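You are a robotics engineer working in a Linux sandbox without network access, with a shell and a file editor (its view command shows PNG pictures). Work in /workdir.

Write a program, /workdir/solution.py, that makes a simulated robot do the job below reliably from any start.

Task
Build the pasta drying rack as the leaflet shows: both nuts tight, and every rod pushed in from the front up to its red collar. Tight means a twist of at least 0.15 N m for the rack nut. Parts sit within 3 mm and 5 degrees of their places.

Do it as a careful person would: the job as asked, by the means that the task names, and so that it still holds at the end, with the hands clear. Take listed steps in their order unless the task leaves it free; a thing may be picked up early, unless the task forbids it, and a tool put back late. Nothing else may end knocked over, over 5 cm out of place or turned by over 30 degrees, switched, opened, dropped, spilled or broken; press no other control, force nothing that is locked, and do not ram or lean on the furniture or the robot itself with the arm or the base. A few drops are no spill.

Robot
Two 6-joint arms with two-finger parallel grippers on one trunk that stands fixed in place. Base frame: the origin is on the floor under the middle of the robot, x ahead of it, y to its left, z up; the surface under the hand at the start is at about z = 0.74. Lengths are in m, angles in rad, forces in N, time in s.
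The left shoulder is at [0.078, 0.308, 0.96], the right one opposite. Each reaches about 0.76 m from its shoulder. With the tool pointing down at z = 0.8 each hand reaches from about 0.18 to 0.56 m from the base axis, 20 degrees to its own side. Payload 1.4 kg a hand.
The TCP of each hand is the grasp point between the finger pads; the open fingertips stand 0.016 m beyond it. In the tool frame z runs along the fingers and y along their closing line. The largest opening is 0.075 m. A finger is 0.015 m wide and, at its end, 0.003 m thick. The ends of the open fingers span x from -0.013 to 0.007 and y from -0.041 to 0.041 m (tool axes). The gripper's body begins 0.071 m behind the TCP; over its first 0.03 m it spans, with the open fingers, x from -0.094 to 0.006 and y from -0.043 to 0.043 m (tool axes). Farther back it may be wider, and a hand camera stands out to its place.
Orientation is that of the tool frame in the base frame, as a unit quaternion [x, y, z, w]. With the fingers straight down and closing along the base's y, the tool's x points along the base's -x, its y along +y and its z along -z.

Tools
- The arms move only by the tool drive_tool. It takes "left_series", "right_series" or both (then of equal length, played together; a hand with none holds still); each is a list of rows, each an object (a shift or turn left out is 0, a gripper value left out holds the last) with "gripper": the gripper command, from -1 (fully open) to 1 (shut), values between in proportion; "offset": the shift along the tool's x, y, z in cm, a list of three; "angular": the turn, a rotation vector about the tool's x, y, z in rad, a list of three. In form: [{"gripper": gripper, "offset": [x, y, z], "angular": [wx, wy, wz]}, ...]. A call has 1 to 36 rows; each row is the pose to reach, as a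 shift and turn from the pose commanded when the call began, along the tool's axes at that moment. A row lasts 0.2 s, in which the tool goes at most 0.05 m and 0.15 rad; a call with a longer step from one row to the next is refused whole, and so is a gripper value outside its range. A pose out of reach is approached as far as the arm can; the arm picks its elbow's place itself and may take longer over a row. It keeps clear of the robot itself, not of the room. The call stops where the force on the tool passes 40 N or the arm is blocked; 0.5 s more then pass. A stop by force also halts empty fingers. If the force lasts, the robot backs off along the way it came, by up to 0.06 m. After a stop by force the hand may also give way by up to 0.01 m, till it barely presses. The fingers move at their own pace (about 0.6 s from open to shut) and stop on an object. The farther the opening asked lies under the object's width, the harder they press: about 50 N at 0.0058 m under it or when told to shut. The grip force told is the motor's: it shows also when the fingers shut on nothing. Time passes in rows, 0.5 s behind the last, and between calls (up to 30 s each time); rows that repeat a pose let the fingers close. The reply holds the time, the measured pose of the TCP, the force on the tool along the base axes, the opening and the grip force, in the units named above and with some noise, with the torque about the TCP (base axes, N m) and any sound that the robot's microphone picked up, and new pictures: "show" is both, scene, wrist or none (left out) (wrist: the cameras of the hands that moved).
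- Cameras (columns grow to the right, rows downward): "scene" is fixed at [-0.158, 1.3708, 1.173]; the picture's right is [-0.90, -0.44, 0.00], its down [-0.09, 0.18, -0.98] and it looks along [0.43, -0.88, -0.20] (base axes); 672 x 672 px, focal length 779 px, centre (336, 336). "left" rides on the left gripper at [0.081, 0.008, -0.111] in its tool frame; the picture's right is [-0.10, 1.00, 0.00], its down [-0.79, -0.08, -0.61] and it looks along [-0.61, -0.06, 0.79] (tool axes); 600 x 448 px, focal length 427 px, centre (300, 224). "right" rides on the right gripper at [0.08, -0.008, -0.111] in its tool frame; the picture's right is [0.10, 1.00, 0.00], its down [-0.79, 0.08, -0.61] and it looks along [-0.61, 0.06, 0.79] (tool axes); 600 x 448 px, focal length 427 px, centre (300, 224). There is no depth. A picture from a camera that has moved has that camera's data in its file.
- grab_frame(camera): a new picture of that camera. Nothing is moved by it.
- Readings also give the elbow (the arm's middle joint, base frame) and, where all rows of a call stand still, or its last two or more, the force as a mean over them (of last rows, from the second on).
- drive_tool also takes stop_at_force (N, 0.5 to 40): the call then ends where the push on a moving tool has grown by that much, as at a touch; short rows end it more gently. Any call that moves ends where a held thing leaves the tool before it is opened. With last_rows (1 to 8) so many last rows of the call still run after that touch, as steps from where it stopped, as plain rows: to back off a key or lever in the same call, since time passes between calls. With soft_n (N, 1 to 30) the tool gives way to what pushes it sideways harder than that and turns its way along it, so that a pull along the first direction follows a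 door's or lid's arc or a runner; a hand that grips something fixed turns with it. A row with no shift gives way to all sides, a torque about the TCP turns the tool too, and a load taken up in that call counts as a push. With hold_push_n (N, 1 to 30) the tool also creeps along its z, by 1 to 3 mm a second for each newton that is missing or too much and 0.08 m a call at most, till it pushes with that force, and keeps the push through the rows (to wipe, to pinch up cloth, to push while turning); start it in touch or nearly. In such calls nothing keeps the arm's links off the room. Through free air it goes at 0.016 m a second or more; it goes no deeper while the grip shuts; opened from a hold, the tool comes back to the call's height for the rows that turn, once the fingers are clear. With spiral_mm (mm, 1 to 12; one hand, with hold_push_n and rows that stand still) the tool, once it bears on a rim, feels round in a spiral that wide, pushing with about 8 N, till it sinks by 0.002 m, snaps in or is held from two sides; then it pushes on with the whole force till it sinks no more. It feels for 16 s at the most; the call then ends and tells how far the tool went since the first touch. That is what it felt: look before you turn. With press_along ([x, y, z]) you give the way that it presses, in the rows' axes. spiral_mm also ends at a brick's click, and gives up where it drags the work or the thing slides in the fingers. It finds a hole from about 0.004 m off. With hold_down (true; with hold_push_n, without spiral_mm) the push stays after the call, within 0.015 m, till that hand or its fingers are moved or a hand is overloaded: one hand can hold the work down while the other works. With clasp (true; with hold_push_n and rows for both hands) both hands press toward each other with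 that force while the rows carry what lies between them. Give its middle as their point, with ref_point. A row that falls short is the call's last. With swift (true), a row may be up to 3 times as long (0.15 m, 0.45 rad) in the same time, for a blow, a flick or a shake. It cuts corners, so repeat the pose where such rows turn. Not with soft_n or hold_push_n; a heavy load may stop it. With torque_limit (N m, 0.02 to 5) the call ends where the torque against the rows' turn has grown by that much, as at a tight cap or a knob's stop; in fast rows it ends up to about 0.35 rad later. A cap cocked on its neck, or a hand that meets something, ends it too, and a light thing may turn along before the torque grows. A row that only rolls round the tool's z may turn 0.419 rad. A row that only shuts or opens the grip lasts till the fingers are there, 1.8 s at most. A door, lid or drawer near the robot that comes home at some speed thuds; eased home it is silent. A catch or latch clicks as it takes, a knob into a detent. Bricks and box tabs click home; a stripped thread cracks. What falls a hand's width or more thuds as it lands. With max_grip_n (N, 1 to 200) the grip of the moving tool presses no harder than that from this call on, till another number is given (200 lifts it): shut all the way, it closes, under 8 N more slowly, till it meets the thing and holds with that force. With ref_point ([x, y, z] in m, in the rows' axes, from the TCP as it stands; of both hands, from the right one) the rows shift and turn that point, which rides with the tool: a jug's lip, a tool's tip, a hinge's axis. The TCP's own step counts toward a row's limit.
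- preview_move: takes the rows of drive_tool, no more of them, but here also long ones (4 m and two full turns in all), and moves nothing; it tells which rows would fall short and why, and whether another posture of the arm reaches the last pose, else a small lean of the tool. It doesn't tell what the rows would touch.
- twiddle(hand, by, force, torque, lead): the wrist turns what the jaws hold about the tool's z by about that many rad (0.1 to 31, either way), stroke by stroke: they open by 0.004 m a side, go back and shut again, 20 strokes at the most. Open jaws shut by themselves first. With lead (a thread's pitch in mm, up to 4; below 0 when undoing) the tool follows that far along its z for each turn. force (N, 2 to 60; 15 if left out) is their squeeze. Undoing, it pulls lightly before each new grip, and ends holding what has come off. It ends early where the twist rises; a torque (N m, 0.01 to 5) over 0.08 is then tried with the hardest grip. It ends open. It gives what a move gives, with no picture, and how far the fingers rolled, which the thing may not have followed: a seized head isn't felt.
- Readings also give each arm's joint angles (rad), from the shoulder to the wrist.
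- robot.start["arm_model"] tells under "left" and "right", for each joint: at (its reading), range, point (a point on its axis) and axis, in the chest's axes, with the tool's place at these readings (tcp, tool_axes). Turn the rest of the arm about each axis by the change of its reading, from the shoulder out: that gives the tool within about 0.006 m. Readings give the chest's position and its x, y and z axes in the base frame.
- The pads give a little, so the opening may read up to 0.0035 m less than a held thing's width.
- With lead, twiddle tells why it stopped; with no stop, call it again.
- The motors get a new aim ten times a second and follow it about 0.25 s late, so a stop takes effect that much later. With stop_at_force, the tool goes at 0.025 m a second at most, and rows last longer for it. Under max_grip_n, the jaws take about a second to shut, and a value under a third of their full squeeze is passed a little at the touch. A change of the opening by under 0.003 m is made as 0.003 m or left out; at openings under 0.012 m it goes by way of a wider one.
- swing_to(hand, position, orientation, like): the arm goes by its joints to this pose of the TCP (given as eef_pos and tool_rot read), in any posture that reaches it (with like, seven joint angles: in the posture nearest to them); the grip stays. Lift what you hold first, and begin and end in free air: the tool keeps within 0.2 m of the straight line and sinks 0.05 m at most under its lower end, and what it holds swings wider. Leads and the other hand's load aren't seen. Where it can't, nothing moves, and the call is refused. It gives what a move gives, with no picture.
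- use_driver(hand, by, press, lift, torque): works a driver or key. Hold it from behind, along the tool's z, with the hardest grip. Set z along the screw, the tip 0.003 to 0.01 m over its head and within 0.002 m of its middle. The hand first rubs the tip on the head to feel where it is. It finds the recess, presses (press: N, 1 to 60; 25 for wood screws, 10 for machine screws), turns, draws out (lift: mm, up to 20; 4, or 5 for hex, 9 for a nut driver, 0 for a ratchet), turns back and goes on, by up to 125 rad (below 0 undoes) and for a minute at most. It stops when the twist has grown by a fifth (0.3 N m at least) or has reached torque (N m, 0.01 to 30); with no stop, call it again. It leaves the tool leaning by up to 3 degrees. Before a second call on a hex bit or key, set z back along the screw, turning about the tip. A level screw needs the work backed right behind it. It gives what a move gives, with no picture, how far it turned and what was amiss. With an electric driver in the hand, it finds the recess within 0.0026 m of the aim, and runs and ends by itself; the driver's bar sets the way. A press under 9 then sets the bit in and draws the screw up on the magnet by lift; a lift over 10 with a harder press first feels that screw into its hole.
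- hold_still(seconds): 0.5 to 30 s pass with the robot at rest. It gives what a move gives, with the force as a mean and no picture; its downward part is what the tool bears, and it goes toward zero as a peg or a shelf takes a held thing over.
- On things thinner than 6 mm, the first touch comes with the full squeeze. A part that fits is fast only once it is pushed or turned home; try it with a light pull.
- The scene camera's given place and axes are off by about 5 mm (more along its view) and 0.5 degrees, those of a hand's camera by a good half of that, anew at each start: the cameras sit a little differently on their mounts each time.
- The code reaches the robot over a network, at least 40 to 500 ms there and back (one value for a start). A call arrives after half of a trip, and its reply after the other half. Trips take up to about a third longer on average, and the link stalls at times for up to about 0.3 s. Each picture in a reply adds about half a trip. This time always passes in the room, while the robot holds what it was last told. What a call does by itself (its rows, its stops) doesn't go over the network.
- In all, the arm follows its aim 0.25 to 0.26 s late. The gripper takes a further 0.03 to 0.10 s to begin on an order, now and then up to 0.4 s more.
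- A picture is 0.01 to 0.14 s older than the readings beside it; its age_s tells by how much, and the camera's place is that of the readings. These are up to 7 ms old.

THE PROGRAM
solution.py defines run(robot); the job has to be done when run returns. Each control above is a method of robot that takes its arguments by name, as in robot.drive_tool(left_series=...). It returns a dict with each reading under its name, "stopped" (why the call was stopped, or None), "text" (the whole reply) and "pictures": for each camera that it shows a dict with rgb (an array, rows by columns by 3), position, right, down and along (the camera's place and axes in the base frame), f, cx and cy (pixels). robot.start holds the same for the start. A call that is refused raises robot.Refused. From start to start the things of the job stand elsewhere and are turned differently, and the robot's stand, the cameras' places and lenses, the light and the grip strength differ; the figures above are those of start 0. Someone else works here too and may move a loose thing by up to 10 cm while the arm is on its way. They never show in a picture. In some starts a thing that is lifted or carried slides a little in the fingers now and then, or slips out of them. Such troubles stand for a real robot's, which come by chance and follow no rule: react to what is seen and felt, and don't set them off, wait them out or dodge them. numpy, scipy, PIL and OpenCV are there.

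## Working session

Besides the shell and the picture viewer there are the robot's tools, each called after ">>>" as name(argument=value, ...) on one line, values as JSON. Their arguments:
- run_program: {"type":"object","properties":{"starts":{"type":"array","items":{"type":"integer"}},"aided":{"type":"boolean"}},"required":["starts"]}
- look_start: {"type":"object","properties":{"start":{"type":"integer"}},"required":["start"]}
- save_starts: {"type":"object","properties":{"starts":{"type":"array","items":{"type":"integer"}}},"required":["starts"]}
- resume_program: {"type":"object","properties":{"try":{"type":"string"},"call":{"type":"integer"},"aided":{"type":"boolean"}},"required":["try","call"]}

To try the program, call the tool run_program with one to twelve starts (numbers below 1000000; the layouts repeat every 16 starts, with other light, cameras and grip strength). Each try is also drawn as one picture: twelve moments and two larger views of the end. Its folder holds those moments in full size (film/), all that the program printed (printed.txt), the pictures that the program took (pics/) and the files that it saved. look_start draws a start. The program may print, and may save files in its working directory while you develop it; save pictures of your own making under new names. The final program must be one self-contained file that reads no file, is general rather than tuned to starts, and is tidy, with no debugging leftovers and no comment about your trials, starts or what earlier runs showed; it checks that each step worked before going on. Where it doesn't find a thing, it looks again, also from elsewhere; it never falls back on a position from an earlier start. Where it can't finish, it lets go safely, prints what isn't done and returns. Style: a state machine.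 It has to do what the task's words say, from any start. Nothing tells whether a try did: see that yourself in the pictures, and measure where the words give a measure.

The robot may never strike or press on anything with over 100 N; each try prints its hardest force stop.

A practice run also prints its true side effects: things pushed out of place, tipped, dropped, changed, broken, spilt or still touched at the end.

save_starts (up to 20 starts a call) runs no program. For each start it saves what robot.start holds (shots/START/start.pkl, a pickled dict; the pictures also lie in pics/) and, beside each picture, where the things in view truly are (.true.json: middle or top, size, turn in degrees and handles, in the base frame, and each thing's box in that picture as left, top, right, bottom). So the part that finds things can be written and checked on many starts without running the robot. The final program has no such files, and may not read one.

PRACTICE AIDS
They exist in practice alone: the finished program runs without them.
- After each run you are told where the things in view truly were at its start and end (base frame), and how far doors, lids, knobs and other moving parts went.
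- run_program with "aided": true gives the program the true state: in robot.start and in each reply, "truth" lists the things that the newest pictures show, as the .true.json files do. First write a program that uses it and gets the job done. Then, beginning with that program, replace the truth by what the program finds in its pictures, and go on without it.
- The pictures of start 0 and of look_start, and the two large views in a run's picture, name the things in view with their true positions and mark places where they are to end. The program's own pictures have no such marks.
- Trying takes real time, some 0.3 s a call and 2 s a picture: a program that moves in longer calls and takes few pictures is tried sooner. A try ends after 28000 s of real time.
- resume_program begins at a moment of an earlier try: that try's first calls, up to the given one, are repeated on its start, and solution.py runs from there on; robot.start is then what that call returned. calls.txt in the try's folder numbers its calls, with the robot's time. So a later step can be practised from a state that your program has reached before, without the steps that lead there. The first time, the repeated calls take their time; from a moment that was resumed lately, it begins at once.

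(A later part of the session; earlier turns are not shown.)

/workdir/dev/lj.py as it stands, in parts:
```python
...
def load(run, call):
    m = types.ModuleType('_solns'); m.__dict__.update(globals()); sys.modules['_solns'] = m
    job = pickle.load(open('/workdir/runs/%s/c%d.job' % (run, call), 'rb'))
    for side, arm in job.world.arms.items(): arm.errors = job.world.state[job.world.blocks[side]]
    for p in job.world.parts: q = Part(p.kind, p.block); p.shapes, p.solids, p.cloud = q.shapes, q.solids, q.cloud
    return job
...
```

```bash
cd /workdir; cat src/70_job*
```

```text
# ---------------------------------------------------------------- the job

class Job(Bench):
    """The leaflet's steps as a state machine. A state does one piece of work and checks it; the next state
    follows from what is then known to be done. A setback leads to RECOVER, too many of them to STOP."""
    MOST_TROUBLES, MOST_SETBACKS = 7, 40

    def __init__(self, robot):
        super().__init__(robot)
        self.setbacks = 0
        self.searched = self.shifted = self.checked = False

    def run(self, state="SURVEY"):
        states = {"SURVEY": self.survey, "SEARCH": self.look_for_parts, "SHIFT": self.shift_base,
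                  "POST": self.fit_post, "BEAM": self.fit_beam, "NUT": self.fit_nut, "TIGHTEN": self.tighten,
                  "ROD": self.fit_rod, "PRESS": self.press_rod, "CHECK": self.check, "RECOVER": self.recover}
        while state not in ("DONE", "STOP"):
            dbg('=====', state, 'call', self.robot.n, 't', self.robot.clock); self._state = state; dump_job(self, 'c%d' % self.robot.n)
            try:
                states[state]()
            except (Setback, self.robot.Refused) as setback:
                print("%s: %s" % (state, setback))
                dbg('!!!!! SETBACK', state, setback, 'call', self.robot.n)
                self.troubles, self.setbacks = self.troubles + 1, self.setbacks + 1
                state = "RECOVER" if self.troubles < self.MOST_TROUBLES and self.setbacks < self.MOST_SETBACKS else "STOP"
            else:
                self.troubles *= state in ("RECOVER", "SEARCH")
                state = self.next_state()
        self.finish()

    def next_state(self):
        def in_work(parts, hosts):
            return any(part.parent in hosts and not part.placed for part in parts)

        def left(parts):
            return not all(part.placed for part in parts)

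        due = {"SURVEY": not self.first_poses, "SEARCH": self.missing() and not self.searched, "SHIFT": not self.shifted,
               "POST": left(self.posts), "BEAM": left([self.beam]),
               "TIGHTEN": in_work(self.nuts, self.posts), "NUT": left(self.nuts),
               "PRESS": in_work(self.rods, [self.beam]), "ROD": left(self.rods), "CHECK": not self.checked}
        return next((state for state, is_due in due.items() if is_due), "DONE")

    # ---- finding the parts, and setbacks

    def survey(self):
        pictures, frame = self.first_look(), self.world.where(self.base)
        self.search(pictures, apply(frame, [(end * 0.33, out, 0) for end in (-1, 1) for out in (-0.04, 0.13)]))
        self.first_poses = {part: self.world.where(part) for part in self.world.known()}

    def look_for_parts(self):
        around = [self.world.where(self.base)[:3, 3] if part.last_place is None else part.last_place
                  for part in self.missing()]
        self.search([self.world.look("scene")], around)
        self.searched = True

    def free(self, arm):
        if arm.retreat is not None and not self.held(arm):
            arm.set_fingers(arm.grip.opening)
        self.withdraw(arm)

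    def recover(self):
        self.searched = False
        for arm in self.arms:
            self.free(arm)
            if self.held(arm):
                self.check_hold(arm)
        self.track("scene", {self.base: NUDGED * 3})

    def finish(self):
        for arm in self.arms:
            with contextlib.suppress(Setback, self.robot.Refused):
                self.free(arm)
            with contextlib.suppress(Setback, self.robot.Refused):
                if self.held(arm):
                    self.lay_down(arm)
                self.park(arm)
        undone = [part.kind for part in self.world.parts if part.kind in MASS and not part.placed]
        if undone or not self.checked:
            print("Not done:", ", ".join("%d x %s" % (undone.count(kind), kind) for kind in MASS if kind in undone)
                  or "the last check")
        else:
            print("The rack is built.")

    # ---- making the base's place workable

    def strain(self, base):
        """By how much a rack on a base at this pose would be too near or too far for the rods, or too far for the nuts."""
        shoulders = np.array([arm.true(arm.joints)[1][0, :2] for arm in self.arms])
        tails = apply(base, [(hole, ROD_STROKE + ROD_HALF + out, 0) for hole in HOLES for out in (0.012, -0.03, -0.07)])
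        studs = apply(base, [(end * HALF_SPAN, 0, 0) for end in (-1, 1)])
        near, far = (np.linalg.norm(points[:, None, :2] - shoulders, axis=2).min(1) for points in (tails, studs))
        middle = np.linalg.norm(base[:2, 3] - shoulders, axis=1)
        return float(np.maximum(0, [0.075 - near.min(), far.max() - 0.515, middle.max() - 0.61]).sum())

    def push_options(self, frame, way, length):
        """(cost, arm, tool at the start, tool at the end) for pushing the base by the middle of a side."""
        side = frame[:3, 3] - way * (np.abs(way @ frame[:3, :3]) @ BASE_SIZE / 2) + 0.012 * EZ
        tips = np.vstack([corners((-0.013, -0.003, 0.016), (0.007, 0.003, 0.016)),
                          corners((-0.023, -0.007, 0), (0.007, 0.007, 0))])
        for arm in self.arms:
            before, after = self.room(arm, 0), self.room(arm, 0, ignore=[self.base])
            for yaw, pitch in itertools.product((0, -30, 30, -60, 60), (0, 12, 25)):
                axes = hand_axes(heading(side - arm.points[0]) + yaw * DEG, pitch * DEG)
                touch = pose(side - way * (tips @ axes.T @ way).max(), axes)
                start, end = shifted(touch, -0.012 * way), shifted(touch, length * way)
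                found = self.reach(before, [shifted(start, 0.05 * EZ), start], 0.003), self.reach(after, [end], 0.003)
                if all(found):
                    yield found[0][0] + found[1][0] + abs(yaw) / 100 - pitch / 50, arm, start, end

    def shift_base(self):
        """Pushes the base a little if the rack could not be built where it lies."""
        frame, options = self.world.where(self.base), []
        self.shifted = True
        dbg('strain', mm(self.strain(frame)))
        for way, length in itertools.product([sign * axis for sign in (-1, 1) for axis in frame[:3, :2].T], (0.015, 0.025, 0.033)):
            goal = shifted(frame, length * way)
            if self.strain(goal) < self.strain(frame) - 0.003 and self.is_clear(self.base, goal, 0.008):
                options += [(1000 * self.strain(goal) + 50 * length + cost, way, *rest)
                            for cost, *rest in self.push_options(frame, way, length)]
        if not options:
            return
        _, way, arm, start, end = cheapest(options)
        dbg('shift', way, arm.side, mm(start[:3, 3]), mm(end[:3, 3]))
        above = shifted(start, 0.05 * EZ)
        self.make_room(arm, [arm.solve(above), arm.solve(end)])
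        self.go(arm, arm.solve(above), 0)
        arm.grip, arm.retreat = Grip(None, 0, 0, 0), above
        self.glide(arm, start, pace=0.4)
        arm.settle(start, close=0.002, square=0.03, tries=2)
        left = self.feed(arm, end, way, None, 20, 0.008)
        self.glide(arm, shifted(arm.tool(), -0.012 * way), pace=0.4)
        self.withdraw(arm)
        length = (end[:3, 3] - start[:3, 3]) @ way - 0.012
        self.world.put(self.base, shifted(frame, max(0, length - left) * way), LYING * [2, 2, 1, 1, 1, 1])
        self.track(arm.side, {self.base: STILL})
        self.track("scene", {self.base: STILL})
        self.watch(arm, self.world.where(self.base)[:3, 3], elevation=60, distance=0.33)
        dbg('shifted by', mm(difference(self.world.where(self.base), frame)), 'strain', mm(self.strain(self.world.where(self.base))))

    # ---- what the insertions share

    def choose(self, parts, key):
        """The part in a hand, else the loose one for which key is least."""
        loose = [part for part in parts if part.frame is not None and not part.placed]
        if not loose:
            raise Setback("a %s is missing" % parts[0].kind)
        return min(loose, key=lambda part: (not part.is_held(), key(self.world.where(part)[:3, 3])))

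    def seating(self, arm, grip, least, part, seat, away, turns=(np.eye(4),)):
        """Cost, postures and turn of the easiest way to bring a part from away to its seat and draw back, or None."""
        empty = self.room(arm, grip.opening, ignore=[part])
        loaded = self.room(arm, grip.width, [(part, inverse(grip.frame))])
        ways = []
        for symmetry in turns:
            tool = seat @ symmetry @ grip.frame
            found = self.reach(empty, [shifted(tool, away), shifted(tool, away / 2), tool, tool @ BACK], least)
            if found and loaded.gap(found[1][0]) > least:
                ways.append((found[0] + norm(rotvec(symmetry[:3, :3])) * (part.kind == "rod"), found[1], symmetry))
        return cheapest(ways)

    def present(self, arm, host, postures, points, elevation, facings):
        """Takes the held part to the first posture. There the other hand and the room's camera look at
        the points till the part's place against its host is sure."""
        world, part = self.world, self.held(arm)
        planned = inverse(part.frame)
        self.make_room(arm, postures)
        self.go(arm, postures[0])
        self.check_hold(arm)
        slip = difference(inverse(part.frame), planned)
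        if norm(slip[:3]) > 0.008 or norm(slip[3:]) > 6 * DEG:
            raise Setback("the %s has shifted in the hand" % part.kind)
        arm.retreat = arm.tool()
        self.track("scene", {host: SLIDE * [1, 1, 0, 0, 0, 0], self.base: NUDGED, part: SLIDE})
        for count, facing in enumerate(facings):
            doubts = [norm(world.doubt(part, host, point)[:3]) for point in points]
            dbg('doubts', mm(doubts))
            if count and max(doubts) < 0.0008:
                break
            self.watch(arm.partner, points[int(np.argmax(doubts))], postures, elevation, facing=facing)
            if part.is_amiss(0.45):
                self.track(arm.partner.side, {part: SLIP})

    def line_up(self, arm, goal, point, miss, within, square=0.012):
        """Brings the held part to goal() till the other hand sees miss() within bounds."""
        part = self.held(arm)
        for _ in range(4):
            self.glide(arm, goal(), pace=0.3)
            arm.settle(goal(), point, square=square)
            self.track(arm.partner.side, {part: SLIDE / 2})
            dbg('line up', part.kind, mm(miss()))
            if miss() < within or part.is_amiss():
                break
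        if miss() > 2.5 * within or part.is_amiss():
            raise Setback("the %s cannot be lined up" % part.kind)

    def release(self, arm, frame, spread, host, retreat=None):
        """Lets go of a part that should now be at frame, and measures it. Returns its shift and turn from there."""
        world, part = self.world, self.held(arm)
        world.put(part, frame, STILL, host)
        world.loosen(part, spread, frame)
        meant, counts = part.frame, np.zeros(2)
        self.let_go(arm, retreat)
        for camera in (arm.partner.side, arm.side, "scene"):
            world.loosen(self.base, NUDGED)
            world.look(camera)
            counts += part.matched, part.expected
        miss = difference(inverse(meant) @ part.frame, np.eye(4))
        dbg('released', part.kind, counts, mm(miss[:3]), dg(miss[3:]))
        if counts[0] < 0.35 * counts[1]:
            world.forget(part)
            raise Setback("the %s did not stay in its place" % part.kind)
        return miss

    # ---- posts

    def socket(self, end):
        return self.world.where(self.base) @ pose((end * HALF_SPAN, 0, BASE_SIZE[2] / 2))

    def fit_post(self):
        world = self.world
        taken = [np.sign(post.frame[0, 3]) for post in self.posts if post.placed]
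        end = next(end for end in (1, -1) if end not in taken)
        post = self.choose(self.posts, lambda place: norm(place - self.socket(end)[:3, 3]))
        arm, (_, postures, symmetry) = self.fetch(post, lambda *choice: self.seating(
            *choice, post, self.socket(end), 0.035 * EZ, symmetries_of("post")))

        def goal(height):
            return shifted(self.socket(end) @ symmetry, height * EZ) @ inverse(post.frame)

        def miss():
            return norm(apply(inverse(self.socket(end)) @ world.where(post), -TENON_LENGTH * EZ)[:2])

        rim = self.socket(end)[:3, 3]
        sides = apply(self.socket(end), [(-end, 0.3, 0), (-0.3 * end, 1, 0), (-end, -0.5, 0)]) - rim
        self.present(arm, self.base, postures, [rim + 0.012 * EZ], 35, sides)
        for _ in range(3):
            self.line_up(arm, lambda: goal(TENON_LENGTH + 0.005), rim + 0.005 * EZ, miss, 0.0012)
            if self.feed(arm, goal(0), -EZ, rim, 8) < 0.003:
                break
            self.track(arm.partner.side, {post: SLIDE * 3, self.base: NUDGED * 3})
        else:
            raise Setback("the post does not go into its socket")
        arm.lean(arm.joints, -12 * EZ, rim)
        arm.lean(arm.joints, 0 * EZ)
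        self.feel_hold(arm)
        off = self.release(arm, self.socket(end) @ symmetry, [0.0004, 0.0004, 0.001, 0.015, 0.015, 0.01], self.base)
        if norm(off[:3]) > 0.002 or norm(off[3:5]) > 3 * DEG:
            raise Setback("the post does not stand right")
        post.placed = True

    # ---- beam

    def beam_seat(self):
        right, left = sorted((apply(self.world.where(post), POST_LENGTH * EZ) for post in self.posts),
                             key=lambda top: top[1])
        return flat(*((left + right) / 2 + BEAM_SIZE[2] / 2 * EZ), heading(left - right))

    def fit_beam(self):
        world, beam = self.world, self.choose([self.beam], norm)
        arm, (_, postures, _) = self.fetch(beam, lambda arm, grip, least: grip.width == BEAM_SIZE[2] and self.seating(
            arm, grip, least, beam, self.beam_seat(), (STUD_LENGTH + 0.018) * EZ))

        def goal(height):
            return shifted(self.beam_seat(), height * EZ) @ inverse(beam.frame)

        def tips():
            return apply(self.beam_seat(), [(end * HALF_SPAN, 0, STUD_LENGTH - BEAM_SIZE[2] / 2) for end in (-1, 1)])

        def miss():
            bores = apply(world.where(beam), [(end * HALF_SPAN, 0, -BEAM_SIZE[2] / 2) for end in (-1, 1)])
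            return np.linalg.norm((bores - tips())[:, :2], axis=1).max()

        self.present(arm, self.base, postures, tips(), 15, [None, -EX, arm.sign * -EY])
        for _ in range(3):
            self.line_up(arm, lambda: goal(STUD_LENGTH + 0.006), None, miss, 0.0016, 0.006)
            if self.feed(arm, goal(0), -EZ, None, 8) < 0.003:
                break
            self.track(arm.partner.side, {beam: SLIDE * 3, self.base: NUDGED * 3})
        else:
            raise Setback("the beam does not go over the studs")
        arm.lean(arm.joints, 0 * EZ)
        self.feel_hold(arm)
        off = self.release(arm, self.beam_seat(), [0.001, 0.001, 0.001, 0.01, 0.005, 0.004], self.base)
        if off[2] + abs(off[4]) * HALF_SPAN > 0.0025:
            raise Setback("the beam does not lie on the posts")
        for post in self.posts:
            world.put(post, world.where(post), [0.0005, 0.0005, 0.0003, 0.003, 0.003, 0.01], beam)
        beam.placed = True

    # ---- nuts

    def nut_seat(self, post):
        return pose(apply(self.world.where(post), (POST_LENGTH + BEAM_SIZE[2]) * EZ))

    def stroke(self, arm, grip, least, post):
        """Cost and headings of the widest easy clockwise stroke of a hand about a post's stud, or None."""
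        seat, space = self.nut_seat(post), self.room(arm, grip.opening, ignore=self.nuts)
        yaws = heading(seat[:3, 3] - arm.points[0]) + np.arange(60, -61, -15) * DEG
        tools = [seat @ pose(rotation=turn(yaw * EZ)) @ grip.frame for yaw in yaws]
        found = [self.reach(space, [tool, shifted(tool, 0.035 * EZ)], least - 0.003) for tool in tools]
        return cheapest((max(one[0] for one in found[first:last + 1]) + 6 / (last - first), yaws[first:last + 1])
                        for first, last in itertools.combinations(range(len(yaws)), 2)
                        if last - first > 1 and all(found[first:last + 1]))

    def fit_nut(self):
        world = self.world
        post = max((post for post in self.posts if not any(nut.parent is post for nut in self.nuts)),
                   key=lambda post: world.where(post)[1, 3])
        nut = self.choose(self.nuts, lambda place: -place[1])
        arm, (_, yaws) = self.fetch(nut, lambda *choice: self.stroke(*choice, post))

        def goal(height, yaw=yaws[0]):
            return self.nut_seat(post) @ pose(height * EZ, turn(yaw * EZ)) @ inverse(nut.frame)

        def miss():
            return norm((world.where(nut) - self.nut_seat(post))[:2, 3])

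        postures = [arm.solve(goal(0.03))] + [arm.solve(goal(0, yaw)) for yaw in yaws[::2]]
        tip = self.nut_seat(post)[:3, 3] + STUD_FREE * EZ
        self.present(arm, post, postures, [tip + 0.006 * EZ], 10, [-arm.sign * EY - 0.3 * EX, -EX])
        for _ in range(3):
            self.line_up(arm, lambda: goal(STUD_FREE + 0.004), tip, miss, 0.001)
            left = self.feed(arm, goal(0), -EZ, tip, 2.5, 0.004)
            dbg('nut left', mm(left), mm(miss()))
            if left < THREAD + 0.0025 and miss() < 0.004:
                break
            self.track(arm.partner.side, {nut: SLIDE * 3, self.base: NUDGED * 3})
        else:
            raise Setback("the nut does not go over the stud")
        self.glide(arm, *(goal(left, yaw) for yaw in yaws[1:]), pace=0.7, push=-2 * EZ)
        off = self.release(arm, shifted(self.nut_seat(post), THREAD * EZ), [0.001, 0.001, 0.002, 0.01, 0.01, 0], post,
                           shifted(arm.tool(), 0.028 * EZ))
        if norm(off[:2]) > 0.003 or off[2] > 0.004:
            world.put(nut, world.where(nut), SLIDE)
            raise Setback("the nut does not sit on the stud")

    def tighten(self):
        """Turns a nut stroke by stroke in a light grip, which slips when it is down, and then wrings it."""
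        nut = next(nut for nut in self.nuts if nut.parent in self.posts and not nut.placed)
        post, gap = nut.parent, np.clip(nut.frame[2, 3] - POST_LENGTH - BEAM_SIZE[2], 0, THREAD)
        option = cheapest((grip.cost + way[0] + self.whim(), arm, grip, way[1]) for arm in self.arms
                          for grip in grips_of("nut") for way in [self.stroke(arm, grip, 0.003, post)] if way)
        if option is None:
            raise Setback("neither arm can turn the nut")
        _, arm, grip, yaws = option
        dbg('tighten', arm.side, dg(np.arccos(-grip.frame[2, 2])), dg(yaws), 'gap', mm(gap))

        def goal(yaw, height=0.0005):
            return self.nut_seat(post) @ pose((max(0, gap) + height) * EZ, turn(yaw * EZ)) @ grip.frame

        def yaw_now():
            middle = yaws.mean()
            return middle + difference(arm.tool(), goal(middle))[5]

        def regrip(yaw, force):
            arm.set_fingers(2 * NUT_RADIUS + 0.008)
            self.glide(arm, *map(goal, np.linspace(yaw_now(), yaw, 9)), pace=1.3)
            if norm(difference(goal(yaw), arm.tool())[:3]) > 0.002:
                arm.settle(goal(yaw), close=0.0015, square=0.03, tries=2)
            if abs(arm.set_fingers(0, force) - 2 * NUT_RADIUS) > 0.004:
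                raise Setback("the %s hand lost the nut" % arm.side)

        postures = [arm.solve(goal(yaws[-1], 0.028))] + [arm.solve(goal(yaw)) for yaw in yaws[::2]]
        self.make_room(arm, postures)
        self.go(arm, postures[0], grip.opening)
        self.confirm(arm, nut)
        arm.grip, arm.retreat = grip, arm.tool()
        self.glide(arm, goal(yaws[-1]), pace=0.4)
        for count in itertools.count(1):
            regrip(yaws[0], 14)
            self.glide(arm, *map(goal, yaws[1:]), pace=1.1, push=-1.5 * EZ)
            gap -= PITCH * (yaws[0] - yaw_now()) / (2 * np.pi)
            dbg('stroke', count, 'gap', mm(gap), mm(difference(arm.tool(), goal(yaws[-1]))[:3]), mm(arm.opening), arm.torque[2])
            if arm.torque[2] > 0.15 or gap < -0.5 * PITCH:
                regrip(yaws[len(yaws) // 2 - 1], 200)
                if self.wring(arm, goal, yaw_now):
                    break
                gap -= PITCH / 12
            if gap < -4 * PITCH:
                raise Setback("the nut does not get tight")
            if count % 5 == 0:
                self.world.put(nut, shifted(self.nut_seat(post), max(0, gap) * EZ), SLIDE * [1, 1, 3, 1, 1, 0], post)
                self.track(arm.side, {self.base: NUDGED})
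        self.world.put(nut, self.nut_seat(post), SLIDE * [1, 1, 7, 1, 1, 0], post)
        self.let_go(arm, shifted(arm.tool(), 0.028 * EZ))
        self.track(arm.side, {self.beam: SLIDE / 2, self.base: NUDGED})
        nut.placed = True

    @staticmethod
    def wring(arm, goal, yaw_now):
        """Twists the nut in the hand with well over the torque that is asked for. Returns whether it withstood."""
        first, twist, torques = yaw_now(), 0.4, [0, 0]
        while twist < 1.25 and torques[-1] < 0.42 and first - yaw_now() < 30 * DEG:
            before = yaw_now()
            arm.lean(arm.solve(goal(before), arm.joints), 0 * EZ, rows=4, twist=-twist)
            torques.append(arm.torque[2])
            dbg('   wring', twist, dg(before - yaw_now()), arm.torque[2])
            twist += 0.1 * (before - yaw_now() < 1.5 * DEG)
        arm.lean(arm.solve(goal(yaw_now()), arm.joints), 0 * EZ)
        return twist > 1.25 or torques[-1] >= 0.42 or min(torques[-2:]) > 0.33

    # ---- rods

    def rod_seat(self, hole):
        return self.world.where(self.beam) @ pose(hole * EX, turn(-np.pi / 2 * EZ))

    def rod_way(self, arm, grip, least, rod, hole, out):
        seat, rolls = self.rod_seat(hole), [pose(rotation=turn(roll * DEG * EX)) for roll in (0, -15, 15, -30, 30)]
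        return grip.frame[0, 3] < COLLAR_BACK and self.seating(arm, grip, least, rod, seat, -out * seat[:3, 0], rolls)

    def fit_rod(self):
        """The holes are filled from the ends inward, each with the rod that lies farthest to its side."""
        world = self.world
        holes = [hole for hole in HOLES if not any(rod.placed and abs(rod.frame[0, 3] - hole) < 0.01 for rod in self.rods)]
        side = next((arm.sign for arm in self.arms if self.held(arm)), -1 if holes[0] < 0.01 else 1)
        rod = self.choose(self.rods, lambda place: -side * place[1] + 0.1 * self.whim())
        hole = min(holes, key=lambda hole: -side * hole + 0.03 * self.whim())
        arm, (_, postures, roll) = self.fetch(rod, lambda *choice: self.rod_way(*choice, rod, hole, ROD_STROKE + 0.012))
        dbg('rod', hole, arm.side, 'roll', dg(rotvec(roll[:3, :3])[0]))

        def goal(out):
            return self.rod_seat(hole) @ pose(-out * EX) @ roll @ inverse(rod.frame)

        mouth = apply(self.rod_seat(hole), -(BEAM_SIZE[1] / 2 + 0.004) * EX)
        self.present(arm, self.beam, postures, [mouth], 25, [-arm.sign * EY - 0.5 * EX])
        self.thread_rod(arm, hole, goal)
        self.push_rod(arm, hole, goal)

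    def rod_out(self, arm, hole):
        """How far the held rod would be from home if the frame stood upright."""
        return -(inverse(self.rod_seat(hole)) @ self.world.where(self.held(arm)))[0, 3]

    def sway(self, arm):
        """How far the held rod has pushed the beam back. The frame leans at the least push, so this shows a
        rod that catches long before the arm feels it."""
        for camera in (arm.partner.side, "scene"):
            beam = self.world.probe(camera, self.beam, [0, 0, 0, 0.03, 0, 0], self.socket(0))
            if self.beam.expected > 20 and not self.beam.is_amiss() and not self.held(arm).is_amiss():
                return -(inverse(self.world.where(self.beam)) @ beam)[1, 3]
        return np.inf

    def thread_rod(self, arm, hole, goal):
        """Creeps into the hole with the rod's tip. A touch there bends the wrist aside, so the tip is aimed a
        little to the other side of the middle, and elsewhere if it catches."""
        rod, axis = self.held(arm), self.rod_seat(hole)[:3, 0]

        def tip(depth):
            return apply(self.rod_seat(hole), (depth - BEAM_SIZE[1] / 2) * EX)

        def miss(aside):
            return norm(cross(apply(self.world.where(rod), ROD_HALF * EX) - tip(0) - aside, axis))

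        across = unit(cross(axis, arm.jacobian(arm.joints, tip(0))[:3] @ arm.give(arm.joints, axis, tip(0))))
        for against, beside in ((1, 0), (2, 0), (1, 1.3), (1, -1.3), (0, 0)):
            aside = 0.001 * (against * cross(across, axis) + beside * across)
            self.line_up(arm, lambda: shifted(goal(ROD_STROKE + 0.004), aside), tip(-0.004) + aside, lambda: miss(aside), 0.001)
            for depth in (-0.001, 0.002, 0.005, 0.008, 0.011):
                off = aside * ramp(depth, 0.008, 0.002)
                arm.settle(shifted(goal(ROD_STROKE - depth), off), tip(depth) + off, close=0.0009, square=0.02, tries=2)
                dbg('   creep', mm(depth), mm(apply(inverse(self.rod_seat(hole)) @ self.world.where(rod), ROD_HALF * EX) + [0.015, 0, 0]), arm.force)
            sway = self.sway(arm)
            dbg('threaded', mm(aside), 'depth', mm(ROD_STROKE - self.rod_out(arm, hole)), 'sway', mm(sway))
            if self.rod_out(arm, hole) + sway < ROD_STROKE - 0.0065:
                return
        raise Setback("the rod does not go into its hole")

    def push_rod(self, arm, hole, goal):
        """Slides the held rod up to its collar."""
        for stage in (0.105, 0.08, 0.055, 0.03, 0.008):
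            if stage < self.rod_out(arm, hole):
                self.glide(arm, goal(stage), pace=0.3)
                sway = self.sway(arm)
                dbg('stage', mm(stage), 'sway', mm(sway), mm((inverse(self.rod_seat(hole)) @ self.world.where(self.held(arm)))[:3, 3]))
                if sway > 0.007:
                    raise Setback("the rod catches in its hole")
        self.glide(arm, goal(-0.001), pace=0.3)
        arm.settle(goal(-0.002), close=0.001, square=0.03, tries=3)
        self.feel_hold(arm)
        rod = self.held(arm)
        dbg('home', mm((inverse(self.rod_seat(hole)) @ self.world.where(rod))[:3, 3]))
        off = self.release(arm, self.rod_seat(hole), [0.003, 0.0004, 0.0004, 0, 0.012, 0.012], self.beam)
        rod.placed = off[0] > -0.0015

    def press_rod(self):
        """Takes a rod that stands out of its hole by its near end and pushes it home."""
        world = self.world
        rod = next(rod for rod in self.rods if rod.parent is self.beam and not rod.placed)
        hole = HOLES[np.abs(HOLES - rod.frame[0, 3]).argmin()]
        option = cheapest((grip.cost + way[0] + self.whim(), arm, grip, way[2]) for arm in self.arms
                          for grip in grips_of("rod") for way in [self.rod_way(arm, grip, 0.001, rod, hole, -0.001)] if way)
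        if option is None:
            raise Setback("neither arm reaches a rod that stands out")
        _, arm, grip, roll = option
        self.grasp(arm, rod, grip, roll)
        arm.retreat = arm.tool()
        self.push_rod(arm, hole, lambda out: self.rod_seat(hole) @ pose(-out * EX) @ roll @ inverse(rod.frame))
        if not rod.placed:
            raise Setback("a rod does not go in up to its collar")

    # ---- the last look

    def check(self):
        """Looks the rack over, and takes up again whatever is not home."""
        world = self.world
        counts = {part: np.zeros(2) for part in self.rods + self.nuts}
        for part in counts:
            world.loosen(part, [0.002, 0, 0, 0, 0.005, 0.005] if part.kind == "rod" else [0, 0, 0.001, 0, 0, 0], world.where(part))
        for arm in self.arms:
            self.park(arm.partner)
            for place, elevation in ((0.04, 55), (0.13, 50), (HALF_SPAN, 10)):
                if self.watch(arm, apply(world.where(self.beam), (arm.sign * place, 0.02, 0.01)), elevation=elevation):
                    for part, count in counts.items():
                        count += part.matched, part.expected
        for part, (matched, expected) in counts.items():
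            out = part.frame[1, 3] if part.kind == "rod" else part.frame[2, 3] - POST_LENGTH - BEAM_SIZE[2]
            dbg('check', part.kind, matched, expected, mm(out))
            part.placed = out < (0.002 if part.kind == "rod" else THREAD / 2)
            if matched < 0.3 * expected:
                world.forget(part)
        self.checked = all(part.placed for part in counts)
        if not self.checked:
            raise Setback("a part is not home")


def run(robot):
    Job(robot).run()
```

```bash
cd /workdir; cp -r src dev/src_ctx6; cat dev/build.sh dev/hooks.py dev/xl.py dev/lj.py dev/lg.sh dev/tt.py dev/ed.py | cut -c1-200; df -h . | tail -1; ls runs | tail -14
```

```text
#!/bin/bash
# build.sh final | dev [extra files]
cd /workdir
if [ "$1" = final ]; then cat src/*.py > solution.py; else shift; cat src/*.py dev/devwrap.py "$@" > solution.py; fi
python3 -m py_compile solution.py && wc -l solution.py

_update = World.update
_PICN = [0]
def draw_fit(world, picture, S=1):
    im = cv2.resize(np.clip(picture.image, 0, 255).astype(np.uint8), None, fx=S, fy=S, interpolation=cv2.INTER_CUBIC)
    cs, _ = cv2.findContours((picture.depth < 5).astype(np.uint8), cv2.RETR_LIST, cv2.CHAIN_APPROX_SIMPLE)
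    cv2.drawContours(im, [c * S for c in cs], -1, (0, 120, 255), 1)
    frames = {part: world.where(part) for part in world.known()}
    for part in world.known():
        for pixels, depths, normals, shape, _ in world.edge_points(picture, part, frames):
            off, sc = picture.find_edges(pixels, depths, normals, shape, np.full(len(pixels), 3))
            for u, ok in zip(pixels, ((sc > 0.2) & (np.abs(off) < 1.5)).any(1)):
                cv2.circle(im, tuple(np.round(((u + 0.5) * S - 0.5) * 16).astype(int).tolist()), int(10 * S), (0, 255, 0) if ok else (255, 0, 255), -1, cv2.LINE_AA, 4)
    return im
def _upd(self, picture):
    before = picture.frame.copy(); t0 = time.process_time()
    _update(self, picture)
    d = difference(picture.frame, before)
    agg = {}
    for p in self.known():
        if p.expected: agg.setdefault(p.kind, []).append('%d/%d' % (p.matched, p.expected))
    _PICN[0] += 1
    dbg('  pic %d c%d %s jump %s %s %.1fs' % (_PICN[0], self.robot.n, picture.camera, mm(d[:3]), dg(d[3:]), time.process_time() - t0), ' '.join(k + ':' + ','.join(v) for k, v in agg.items()))
    os.makedirs('fit', exist_ok=True); cv2.imwrite('fit/%03d.jpg' % _PICN[0], draw_fit(self, picture)[..., ::-1], [cv2.IMWRITE_JPEG_QUALITY, 92])
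World.update = _upd
def truth_report(job, kinds=None):
    names = {'base': 'rack base', 'beam': 'rack beam', 'post': 'rack post', 'nut': 'rack nut', 'rod': 'drying rod', 'rest': 'post rest'}
    tr = job.robot.last.get('truth', [])
    for p in job.world.known():
        if kinds and p.kind not in kinds: continue
        T = job.world.where(p); c = apply(T, {'post': (0, 0, 0.104), 'nut': (0, 0, 0.01)}.get(p.kind, (0, 0, 0)))
        cand = [t for t in tr if t['name'] == names[p.kind]]
        if cand:
            t = min(cand, key=lambda t: norm(c - t['centre']))
            dbg('   truth', p.kind, t['centre'], t['yaw'], t['tilt'], 'est-true', mm(c - t['centre']), 'yaw', dg(heading(T[:3, 0])))
        else: dbg('   est', p.kind, c)

_upd0 = World.update
def _upd2(self, picture):
    _upd0(self, picture)
    names = {'base': 'rack base', 'beam': 'rack beam', 'post': 'rack post', 'nut': 'rack nut', 'rod': 'drying rod', 'rest': 'post rest'}
    tr = self.robot.last.get('truth', [])
    base = self.all('base')[0]; tb = [t for t in tr if t['name'] == 'rack base']
    if tb and base.frame is not None: self._gauge = self.where(base)[:3, 3] - tb[0]['centre']
    for p in self.known():
        if isinstance(p.parent, Arm):
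            c = apply(self.where(p), {'post': (0, 0, 0.104), 'nut': (0, 0, 0.01)}.get(p.kind, (0, 0, 0))) - getattr(self, '_gauge', 0)
            cand = [t for t in tr if t['name'] == names[p.kind]]
            if cand:
                t = min(cand, key=lambda t: norm(c - t['centre']))
                dbg('      held', p.kind, 'est-true', mm(c - t['centre']), 'true', t['centre'], t['yaw'], t['tilt'], 'inhand', mm(p.frame[:3, 3]), dg(rotvec(p.frame[:3, :3] @ p.parent.grip.frame[:3, :
World.update = _upd2

def aim_camera(arm, target, azimuth, elevation, distance, below=10):
    """tool pose that puts the camera at azimuth/elevation (deg) from target"""
    way = np.array([np.cos(azimuth * DEG) * np.cos(elevation * DEG), np.sin(azimuth * DEG) * np.cos(elevation * DEG), np.sin(elevation * DEG)])
    axes = hand_axes(azimuth * DEG + np.pi, (90 - elevation + below - 37.7) * DEG)
    return pose(np.array(target) + distance * way - axes @ arm.camera_seat()[:3, 3], axes)
def watch(job, arm, target, azimuth, elevation=20, distance=0.22, below=10):
    best = None
    for da in (0, -10, 10, -20, 20, -35, 35, -50, 50):
        for de in (0, 10, -10, 20):
            for dd in (0, 0.04, 0.08, 0.13):
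                q = arm.solve(aim_camera(arm, target, azimuth + da, elevation + de, distance + dd, below))
                cost = abs(da) / 20 + abs(de) / 15 + dd / 0.04
                if q is not None and (best is None or cost < best[0]) and Space(job.world, arm).gap(q) > 0.02: best = cost, q, (da, de, dd)
    dbg('watch', best and best[2])
    job.go(arm, best[1]); return job.world.look(arm.side)
def hold(job, arm, part, spread=(0.001, 0.001, 0.001, 0.02, 0.02, 0.02)):
    job.world.put(part, job.world.where(part), np.array(spread), arm)
def tr(job, name):
    for t in job.robot.last.get('truth', []):
        if name in t['name']: dbg('   T', {k: v for k, v in t.items() if k not in ('box', 'size')})
def st(arm, tag=''):
    T = arm.tool(); dbg(tag, 'c%d' % arm.robot.n, arm.side, 'tcp', mm(T[:3, 3]), 'lag', mm(arm.command - arm.joints), 'F', arm.force, 'T', arm.torque, 'open', mm(arm.opening))
def auto_job(robot):
    import glob
    for f in sorted(glob.glob('/workdir/runs/*/c*.job'), reverse=True):
        if f < '/workdir/runs/012': break
        n = os.path.basename(f)[1:-4]
        for l in open(os.path.dirname(f) + '/calls.txt'):
            w = l.split()
            if w and w[0] == n and abs(float(w[1]) - robot.start['clock']) < 0.06:
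                job = load_job(f, robot)
                if all(np.abs(np.array(robot.start[a.side + '_joint angles'])[a.live] - a.joints).max() < 0.01 for a in job.arms):
                    dbg('loaded', f); return job
    raise Exception('no job for clock %s' % robot.start['clock'])
def resume_main(robot):
    job = auto_job(robot)
    job.run(job._state)
"""offline: load a dumped job; robot calls raise Stop"""
exec(open('/workdir/dev/off.py').read())
import types, time
class Stop(Exception): pass
class Rec:
    Refused = KeyError; n = 0; clock = 0
    def __setstate__(s, d): s.__dict__.update(d)
    def drive_tool(s, **k): raise Stop('drive')
    def grab_frame(s, **k): raise Stop('grab')
def dump_job(*a): pass
def load(run, call):
    m = types.ModuleType('_solns'); m.__dict__.update(globals()); sys.modules['_solns'] = m
    job = pickle.load(open('/workdir/runs/%s/c%d.job' % (run, call), 'rb'))
    for side, arm in job.world.arms.items(): arm.errors = job.world.state[job.world.blocks[side]]
    for p in job.world.parts: q = Part(p.kind, p.block); p.shapes, p.solids, p.cloud = q.shapes, q.solids, q.cloud
    return job
_logs = {}
def logged(run, call, job):
    """the picture of that call, located by the job's state"""
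    if run not in _logs: _logs.clear(); _logs[run] = pickle.load(open('/workdir/runs/%s/log.pkl' % run, 'rb'))
    n, kw, r = _logs[run][call]
    if n != 'grab_frame': return None
    c = kw['camera']; d = dict(r['pictures'][c]); d['rgb'] = cv2.imdecode(d['rgb'], 1); w = job.world
    p = Picture(c, d, w.casts[c]); arm = w.arms.get(c)
    if arm: p.posture = arm.solve(p.told @ inverse(arm.seat), arm.joints, arm.nominal, margin=-0.5), arm.play
    w.locate(p); w.mask(p); p.truth = r.get('truth'); return p
def gaps(space, joints):
    hulls = space.arm.hulls(joints, space.opening); out = {}
    out['pts'] = space.gap_of(np.vstack([apply(frame, hull.points) for frame, hull in hulls[:8] + hulls[9:]]))
    out['cloud'] = [hull.distance(apply(inverse(frame), space.cloud)) for frame, hull in hulls]
    out['partner'] = [hull.distance(apply(inverse(frame), space.partner_cloud)) - 0.01 for frame, hull in hulls]
    out['self'] = hulls[8][1].distance(apply(inverse(hulls[8][0]) @ hulls[-1][0], hulls[-1][1].points))
    return {k: mm(v).tolist() for k, v in out.items()}
#!/bin/bash
# lg.sh run_start from_call to_call : dbg lines between state markers
awk -v a=$2 -v b=$3 '/^=====/{n=$4} {if (n>=a && n<b) print}' runs/$1/dbg.txt | cut -c1-${4:-170}
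import pickle, sys, numpy as np
L = pickle.load(open('/workdir/runs/%s/log.pkl' % sys.argv[1], 'rb')); name = sys.argv[4]; zmin = float(sys.argv[5]) if len(sys.argv) > 5 else 0
for i in range(int(sys.argv[2]), min(len(L), int(sys.argv[3]) + 1)):
    n, kw, r = L[i]
    if n == 'grab_frame':
        print(i, kw['camera'][0], ' '.join('%s:%s/%s/%s' % (t['name'].split()[-1], str(t['centre']).replace(' ', ''), t['yaw'], t['tilt']) for t in r.get('truth', []) if any(k in t['name'] for k in na
def sub(path, old, new, count=1):
    s = open(path).read(); assert old in s, (path, old); open(path, 'w').write(s.replace(old, new, count))
def between(path, a, b, new):
    s = open(path).read(); i = s.index(a); j = s.index(b, i) if b else len(s); open(path, 'w').write(s[:i] + new + s[j:])
/dev/vda        252G  5.1G   77G   7% /
022_start46
023_start34
024_start48
024_start49
024_start51
024_start52
024_start53
024_start55
024_start57
024_start58
024_start60
024_start61
024_start62
024_start63
```

```bash
cd /workdir; grep -h '!!!!!' runs/024_start{52,55}/dbg.txt | cut -c1-200; dev/lg.sh 024_start52 105 200 150 | head -50
```

```text
!!!!! SETBACK POST the post slipped out of the left hand call 105
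!!!!! SETBACK POST a post is missing call 139
!!!!! SETBACK POST a post is missing call 171
!!!!! SETBACK POST a post is missing call 205
!!!!! SETBACK SEARCH row 1 steps farther than a row can; nothing moved call 213
!!!!! SETBACK SEARCH row 1 steps farther than a row can; nothing moved call 223
!!!!! SETBACK SEARCH row 1 steps farther than a row can; nothing moved call 231
!!!!! SETBACK BEAM the beam did not stay in its place call 217
!!!!! SETBACK BEAM a beam is missing call 247
!!!!! SETBACK SEARCH row 1 steps farther than a row can; nothing moved call 263
!!!!! SETBACK SEARCH row 1 steps farther than a row can; nothing moved call 278
!!!!! SETBACK SEARCH row 1 steps farther than a row can; nothing moved call 280
!!!!! SETBACK SEARCH row 1 steps farther than a row can; nothing moved call 293
!!!!! SETBACK SEARCH row 1 steps farther than a row can; nothing moved call 295
===== RECOVER call 105 t 225.8
  pic 19 c106 scene jump [-0.1  0.1  0.1] [ 0.   -0.01  0.  ] 0.2s base:47/56 beam:70/70 rest:63/86 post:68/94 nut:23/26,23/27 rod:71/99,36/59,41/59,5
===== SEARCH call 106 t 225.8
  pic 20 c107 scene jump [-0.1  0.1  0.1] [ 0. -0.  0.] 0.2s base:48/56 beam:70/70 rest:63/86 post:66/94 nut:22/26,23/27 rod:72/99,37/59,41/59,56/59,3
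watch right off 25.0 rise 35 0.05
  pic 21 c109 right jump [ 0.1 -0.1  0.2] [-0.05 -0.06 -0.07] 0.6s base:48/48 rest:62/98 post:26/34 rod:12/18,3/4,1/2,2/2
watch right off 12.5 rise 65 0
  pic 22 c111 right jump [-0.2  0.2  0.5] [ 0.04 -0.02  0.02] 0.2s base:35/35 beam:36/37 rest:19/21 nut:22/22 rod:63/67,64/69,22/24
watch left off 25.0 rise 50 0
  pic 23 c113 left jump [-0.2  0.1 -1.4] [ 0.29  0.14 -0.07] 0.2s base:40/46 rest:57/71 post:9/13 rod:18/20
watch right off 0.0 rise 65 0
  pic 24 c115 right jump [-0.  -0.2  0.1] [-0.08  0.02  0.05] 0.1s beam:63/63 nut:2/5
watch right off 0.0 rise 65 0
  pic 25 c117 right jump [-0.1 -0.   0.1] [-0.02 -0.    0.01] 0.1s beam:26/30 rod:69/71,68/70,16/16,21/21,58/60
watch left off 12.5 rise 65 0
  pic 26 c119 left jump [ 0.3 -0.2 -0.4] [-0.14 -0.08  0.01] 0.2s beam:69/81 post:7/15 nut:21/22 rod:5/5,16/16,23/24,13/13
watch right off 0.0 rise 50 0
  pic 27 c121 right jump [ 0.2 -0.1 -0.1] [-0.02 -0.06 -0.  ] 0.1s rod:34/35,33/33,39/39,41/41,37/37
watch left off 12.5 rise 50 0
  pic 28 c123 left jump [ 0.1  0.1 -0.3] [ 0.03  0.   -0.05] 0.2s base:8/8 rest:7/7 post:11/12 rod:63/66,65/69,65/71,54/56
watch right off 0.0 rise 50 0.05
  pic 29 c125 right jump [ 0.2 -0.1  0. ] [-0.03 -0.04 -0.01] 0.1s base:49/56 rest:68/89 post:19/22 rod:25/26,16/16,14/14,5/11
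watch right off -25.0 rise 65 0
  pic 30 c127 right jump [-0.6  0.   0.1] [-0.01  0.2   0.  ] 0.1s base:2/2 beam:13/16 nut:10/10 rod:20/21,37/39,23/23,17/17,29/29
watch left off 0.0 rise 65 0
  pic 31 c129 left jump [-0.1 -0.3 -0.1] [-0.07  0.09 -0.06] 0.1s beam:83/83
watch right off 0.0 rise 65 0
  pic 32 c131 right jump [ 0.2 -0.1 -0.1] [-0.05 -0.07 -0.07] 0.1s rod:92/95,78/81,29/31
watch left off 0.0 rise 65 0
  pic 33 c133 left jump [ 0.2  0.1 -0. ] [ 0.07 -0.1   0.05] 0.1s nut:24/24 rod:51/55
watch left off 0.0 rise 65 0
  pic 34 c135 left jump [ 0.3  0.6 -0.5] [ 0.09 -0.17  0.05] 0.1s rod:40/47,76/80
watch right off 0.0 rise 50 0
  pic 35 c137 right jump [ 0.1 -0.3  0.1] [-0.03 -0.01 -0.04] 0.1s base:43/43 rest:29/44 rod:36/36,33/33,14/16
watch right off 0.0 rise 50 0
  pic 36 c139 right jump [0. 0. 0.] [-0.01 -0.01  0.01] 0.1s rod:29/29,33/33,26/26
===== POST call 139 t 321.5
!!!!! SETBACK POST a post is missing call 139
===== RECOVER call 139 t 321.5
  pic 37 c140 scene jump [-0.   0.1  0.1] [ 0. -0.  0.] 0.2s base:48/56 beam:70/70 rest:9/28 post:38/61 nut:23/26,23/27 rod:65/94,38/59,38/59,44/48,39
===== SEARCH call 140 t 321.5
  pic 38 c141 scene jump [-0.  0.  0.] [ 0. -0.  0.] 0.2s base:48/56 beam:70/70 rest:9/28 post:39/61 nut:23/26,24/27 rod:66/94,37/59,38/59,44/48,38/59
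watch right off 0.0 rise 50 0
  pic 39 c143 right jump [-0.   0.1  0. ] [-0.   -0.01  0.03] 0.1s base:53/61 rest:45/61
watch right off 0.0 rise 65 0
  pic 40 c145 right jump [-0.  0.  0.] [-0.01 -0.01  0.02] 0.1s base:8/8 beam:75/84 nut:22/22
watch right off 25.0 rise 50 0
  pic 41 c147 right jump [ 0.2  0.1 -0. ] [-0.02 -0.06 -0.03] 0.1s base:36/36 rest:3/3 rod:59/62,44/44,33/33,28/28,28/29
watch left off 25.0 rise 50 0
  pic 42 c149 left jump [-0.2  0.4 -0.3] [ 0.19  0.07 -0.05] 0.1s base:39/45 rest:61/69 post:13/15 rod:19/21,4/4
```

```bash
cd /workdir; cat dev/devwrap.py | cut -c1-220; cat dev/lp.py | cut -c1-250
```

```text
# ---------------------------------------------------------------- DEV ONLY
import pickle, os, sys, traceback, time
np.set_printoptions(precision=4, suppress=True, linewidth=170)
_LOG = []
def dbg(*a):
    with open('dbg.txt', 'a') as f: print(*a, file=f)
def mm(v): return (np.asarray(v) * 1000).round(1)
def dg(v): return np.degrees(v).round(2)
class Rec:
    def __init__(s, r):
        s._r = r; s.Refused = r.Refused; s.start = r.start; s.n = 0; s.clock = r.start['clock']; s.last = r.start; s.truth = {}
        _LOG.append(('start', None, s._pack(r.start)))
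    def _pack(s, rep):
        for t in rep.get('truth', []): s.truth.setdefault(t['name'], [])
        out = dict(rep)
        out['pictures'] = {c: dict(p, rgb=cv2.imencode('.jpg', p['rgb'], [cv2.IMWRITE_JPEG_QUALITY, 97, cv2.IMWRITE_JPEG_SAMPLING_FACTOR, cv2.IMWRITE_JPEG_SAMPLING_FACTOR_444])[1]) for c, p in rep.get('pictures', {}).ite
        return out
    def __getattr__(s, name):
        if name.startswith('_'): raise AttributeError(name)
        def f(**kw):
            rep = getattr(s._r, name)(**kw); s.n += 1; s.last = rep; s.clock = rep.get('clock', s.clock)
            _LOG.append((name, kw, s._pack(rep)))
            head = rep['text'].split('clock:')[0].strip()
            if name != 'grab_frame' and (rep.get('stopped') or head or 'sound' in rep['text']):
                dbg('   [call %d %s t=%s] stopped=%s | %s | %s' % (s.n, name, rep.get('clock'), rep.get('stopped'), head, [l for l in rep['text'].split('\n') if 'sound' in l]))
            return rep
        return f
    def __getstate__(s): return {'n': s.n}
    def __setstate__(s, d): s.__dict__.update(d)
def dump_job(job, name):
    class P(pickle.Pickler):
        def reducer_override(self, o):
            if isinstance(o, type) and o.__name__ in globals() and globals()[o.__name__] is o: return getattr, (_NS(), o.__name__)
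            if isinstance(o, _NS): return __import__, ('_solns',)
            return NotImplemented
    with open('%s.job' % name, 'wb') as f: P(f).dump(job)
class _NS: pass
def load_job(path, robot):
    import types
    m = types.ModuleType('_solns'); m.__dict__.update(globals()); sys.modules['_solns'] = m
    job = pickle.load(open(path, 'rb')); robot.n = job.robot.n
    job.robot = job.world.robot = robot
    for side, arm in job.world.arms.items(): arm.robot = robot; arm.errors = job.world.state[job.world.blocks[side]]
    for p in job.world.parts: q = Part(p.kind, p.block); p.shapes, p.solids, p.cloud = q.shapes, q.solids, q.cloud
    return job
_run = globals().get('run')
def run(robot):
    r = Rec(robot); t0 = time.time()
    try: (globals().get('dev_main') or (resume_main if robot.start['clock'] > 1 else _run))(r)
    except Exception: dbg(traceback.format_exc()); print(traceback.format_exc()[-120:])
    finally:
        pickle.dump(_LOG, open('log.pkl', 'wb')); dbg('real s', round(time.time() - t0), 'calls', r.n)
import pickle, sys, numpy as np
np.set_printoptions(precision=3, suppress=True, linewidth=170)
L = pickle.load(open('/workdir/runs/%s/log.pkl' % sys.argv[1], 'rb')); side = sys.argv[4]
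for i in range(int(sys.argv[2]), int(sys.argv[3]) + 1):
    n, kw, r = L[i]
    if n == 'grab_frame':
        print(i, 'pic', kw['camera'], [(t['centre'], t['yaw'], t['tilt']) for t in r.get('truth', []) if len(sys.argv) > 5 and sys.argv[5] in t['name']])
    else: print(i, [k[0] + str(len(v)) for k, v in kw.items() if 'series' in k], r[side + '_eef_pos'], 'F', r[side + '_ft_force'], 'T', r[side + '_ft_torque'], 'w', r[side + '_grip_width'], np.array(r[side + '_joint angles'])[[0,1,3,4,5,6]], r['stopp
```

```bash
cd /workdir; python3 dev/lp.py 024_start52 208 213 left | cut -c1-220;  python3 dev/lp.py 024_start52 208 213 right | cut -c1-220; dev/lg.sh 024_start52 206 224 130 | grep -v pic | head -20; python3 - <<'E'
import pickle
L=pickle.load(open('/workdir/runs/024_start52/log.pkl','rb'))
for i in (210,212):
    print(i,L[i][0],{k:(len(v),v[0],v[-1]) for k,v in L[i][1].items() if 'series' in k}, L[i][2]['text'][:200])
E
```

```text
208 ['r15'] [0.1803, 0.2827, 0.932] F [2.2, 1.6, 0.9] T [-0.03, -0.01, -0.07] w 0.0699 [-0.086 -0.583  2.416  1.216  1.597  0.812] 
209 pic right []
210 ['r9'] [0.1803, 0.2825, 0.9318] F [1.6, 2.3, 1.7] T [-0.03, -0.06, -0.04] w 0.0699 [-0.086 -0.583  2.417  1.218  1.597  0.812] 
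211 pic right []
212 ['r12'] [0.1802, 0.2825, 0.9316] F [2.3, 3.1, 0.7] T [-0.02, -0.05, -0.05] w 0.0699 [-0.084 -0.583  2.417  1.218  1.597  0.812] 
213 pic right []
208 ['r15'] [0.4923, -0.1565, 0.8763] F [-7.8, -3.1, -1.5] T [-0.04, 0.07, -0.06] w 0.0699 [ 0.333  0.805  1.096  1.091  1.538 -0.265] 
209 pic right []
210 ['r9'] [0.3056, -0.1242, 0.8983] F [5.2, 3.0, -0.2] T [0.08, -0.01, 0.09] w 0.0699 [0.59  0.419 1.667 1.162 1.569 0.202] 
211 pic right []
212 ['r12'] [0.4838, -0.3393, 0.8739] F [-6.1, 0.9, -0.8] T [-0.06, 0.02, -0.05] w 0.0699 [-0.072  0.67   1.337  0.986  1.553 -0.265] 
213 pic right []
===== SEARCH call 206 t 494.0
watch right off 12.5 rise 50 0
watch right off -12.5 rise 65 0
watch right off 12.5 rise 50 0
watch left off 37.5 rise 50 0
!!!!! SETBACK SEARCH row 1 steps farther than a row can; nothing moved call 213
===== RECOVER call 213 t 509.6
===== SEARCH call 214 t 509.6
watch right off 0.0 rise 50 0.05
watch right off 25.0 rise 65 0
watch right off -12.5 rise 50 0.05
watch right off 25.0 rise 65 0
watch left off -12.5 rise 65 0
!!!!! SETBACK SEARCH row 1 steps farther than a row can; nothing moved call 223
===== RECOVER call 223 t 527.8
210 drive_tool {'right_series': (9, {'offset': [1.8258047230932661, 1.2758967859637593, -0.8808368539932165], 'angular': [-0.002330192595665336, 0.04591533006545806, 0.031658150858495826], 'gripper': -0.8666666666666669}, {'offset': [14.030412746949983, 13.170546757411616, -5.203339792689321], 'angular': [0.026873460750277425, 0.2773459193242264, 0.22763735000586202], 'gripper': -0.8666666666666669})} clock: 505.3
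left_eef_pos: [0.1803, 0.2825, 0.9318]
left_tool_rot: [-0.433, 0.9, -0.004, 0.046]
left_ft_force: [1.6, 2.3, 1.7]
left_ft_torque: [-0.03, -0.06, -0.04]
left_grip_width: 0.0699
left_finger
212 drive_tool {'right_series': (12, {'offset': [-1.6624166485299048, -0.8420018957442155, 0.3541211122758625], 'angular': [-0.019177904156389765, -0.013586860565816757, 0.0070466083608251], 'gripper': -0.8666666666666669}, {'offset': [-9.55250265600668, -26.521068376999484, 2.4623172992280784], 'angular': [-0.004269216592859811, -0.26150357616485215, 0.19328176795311253], 'gripper': -0.8666666666666669})} clock: 509.6
left_eef_pos: [0.1802, 0.2825, 0.9316]
left_tool_rot: [-0.433, 0.9, -0.004, 0.046]
left_ft_force: [2.3, 3.1, 0.7]
left_ft_torque: [-0.02, -0.05, -0.05]
left_grip_width: 0.0699
left_finger
```

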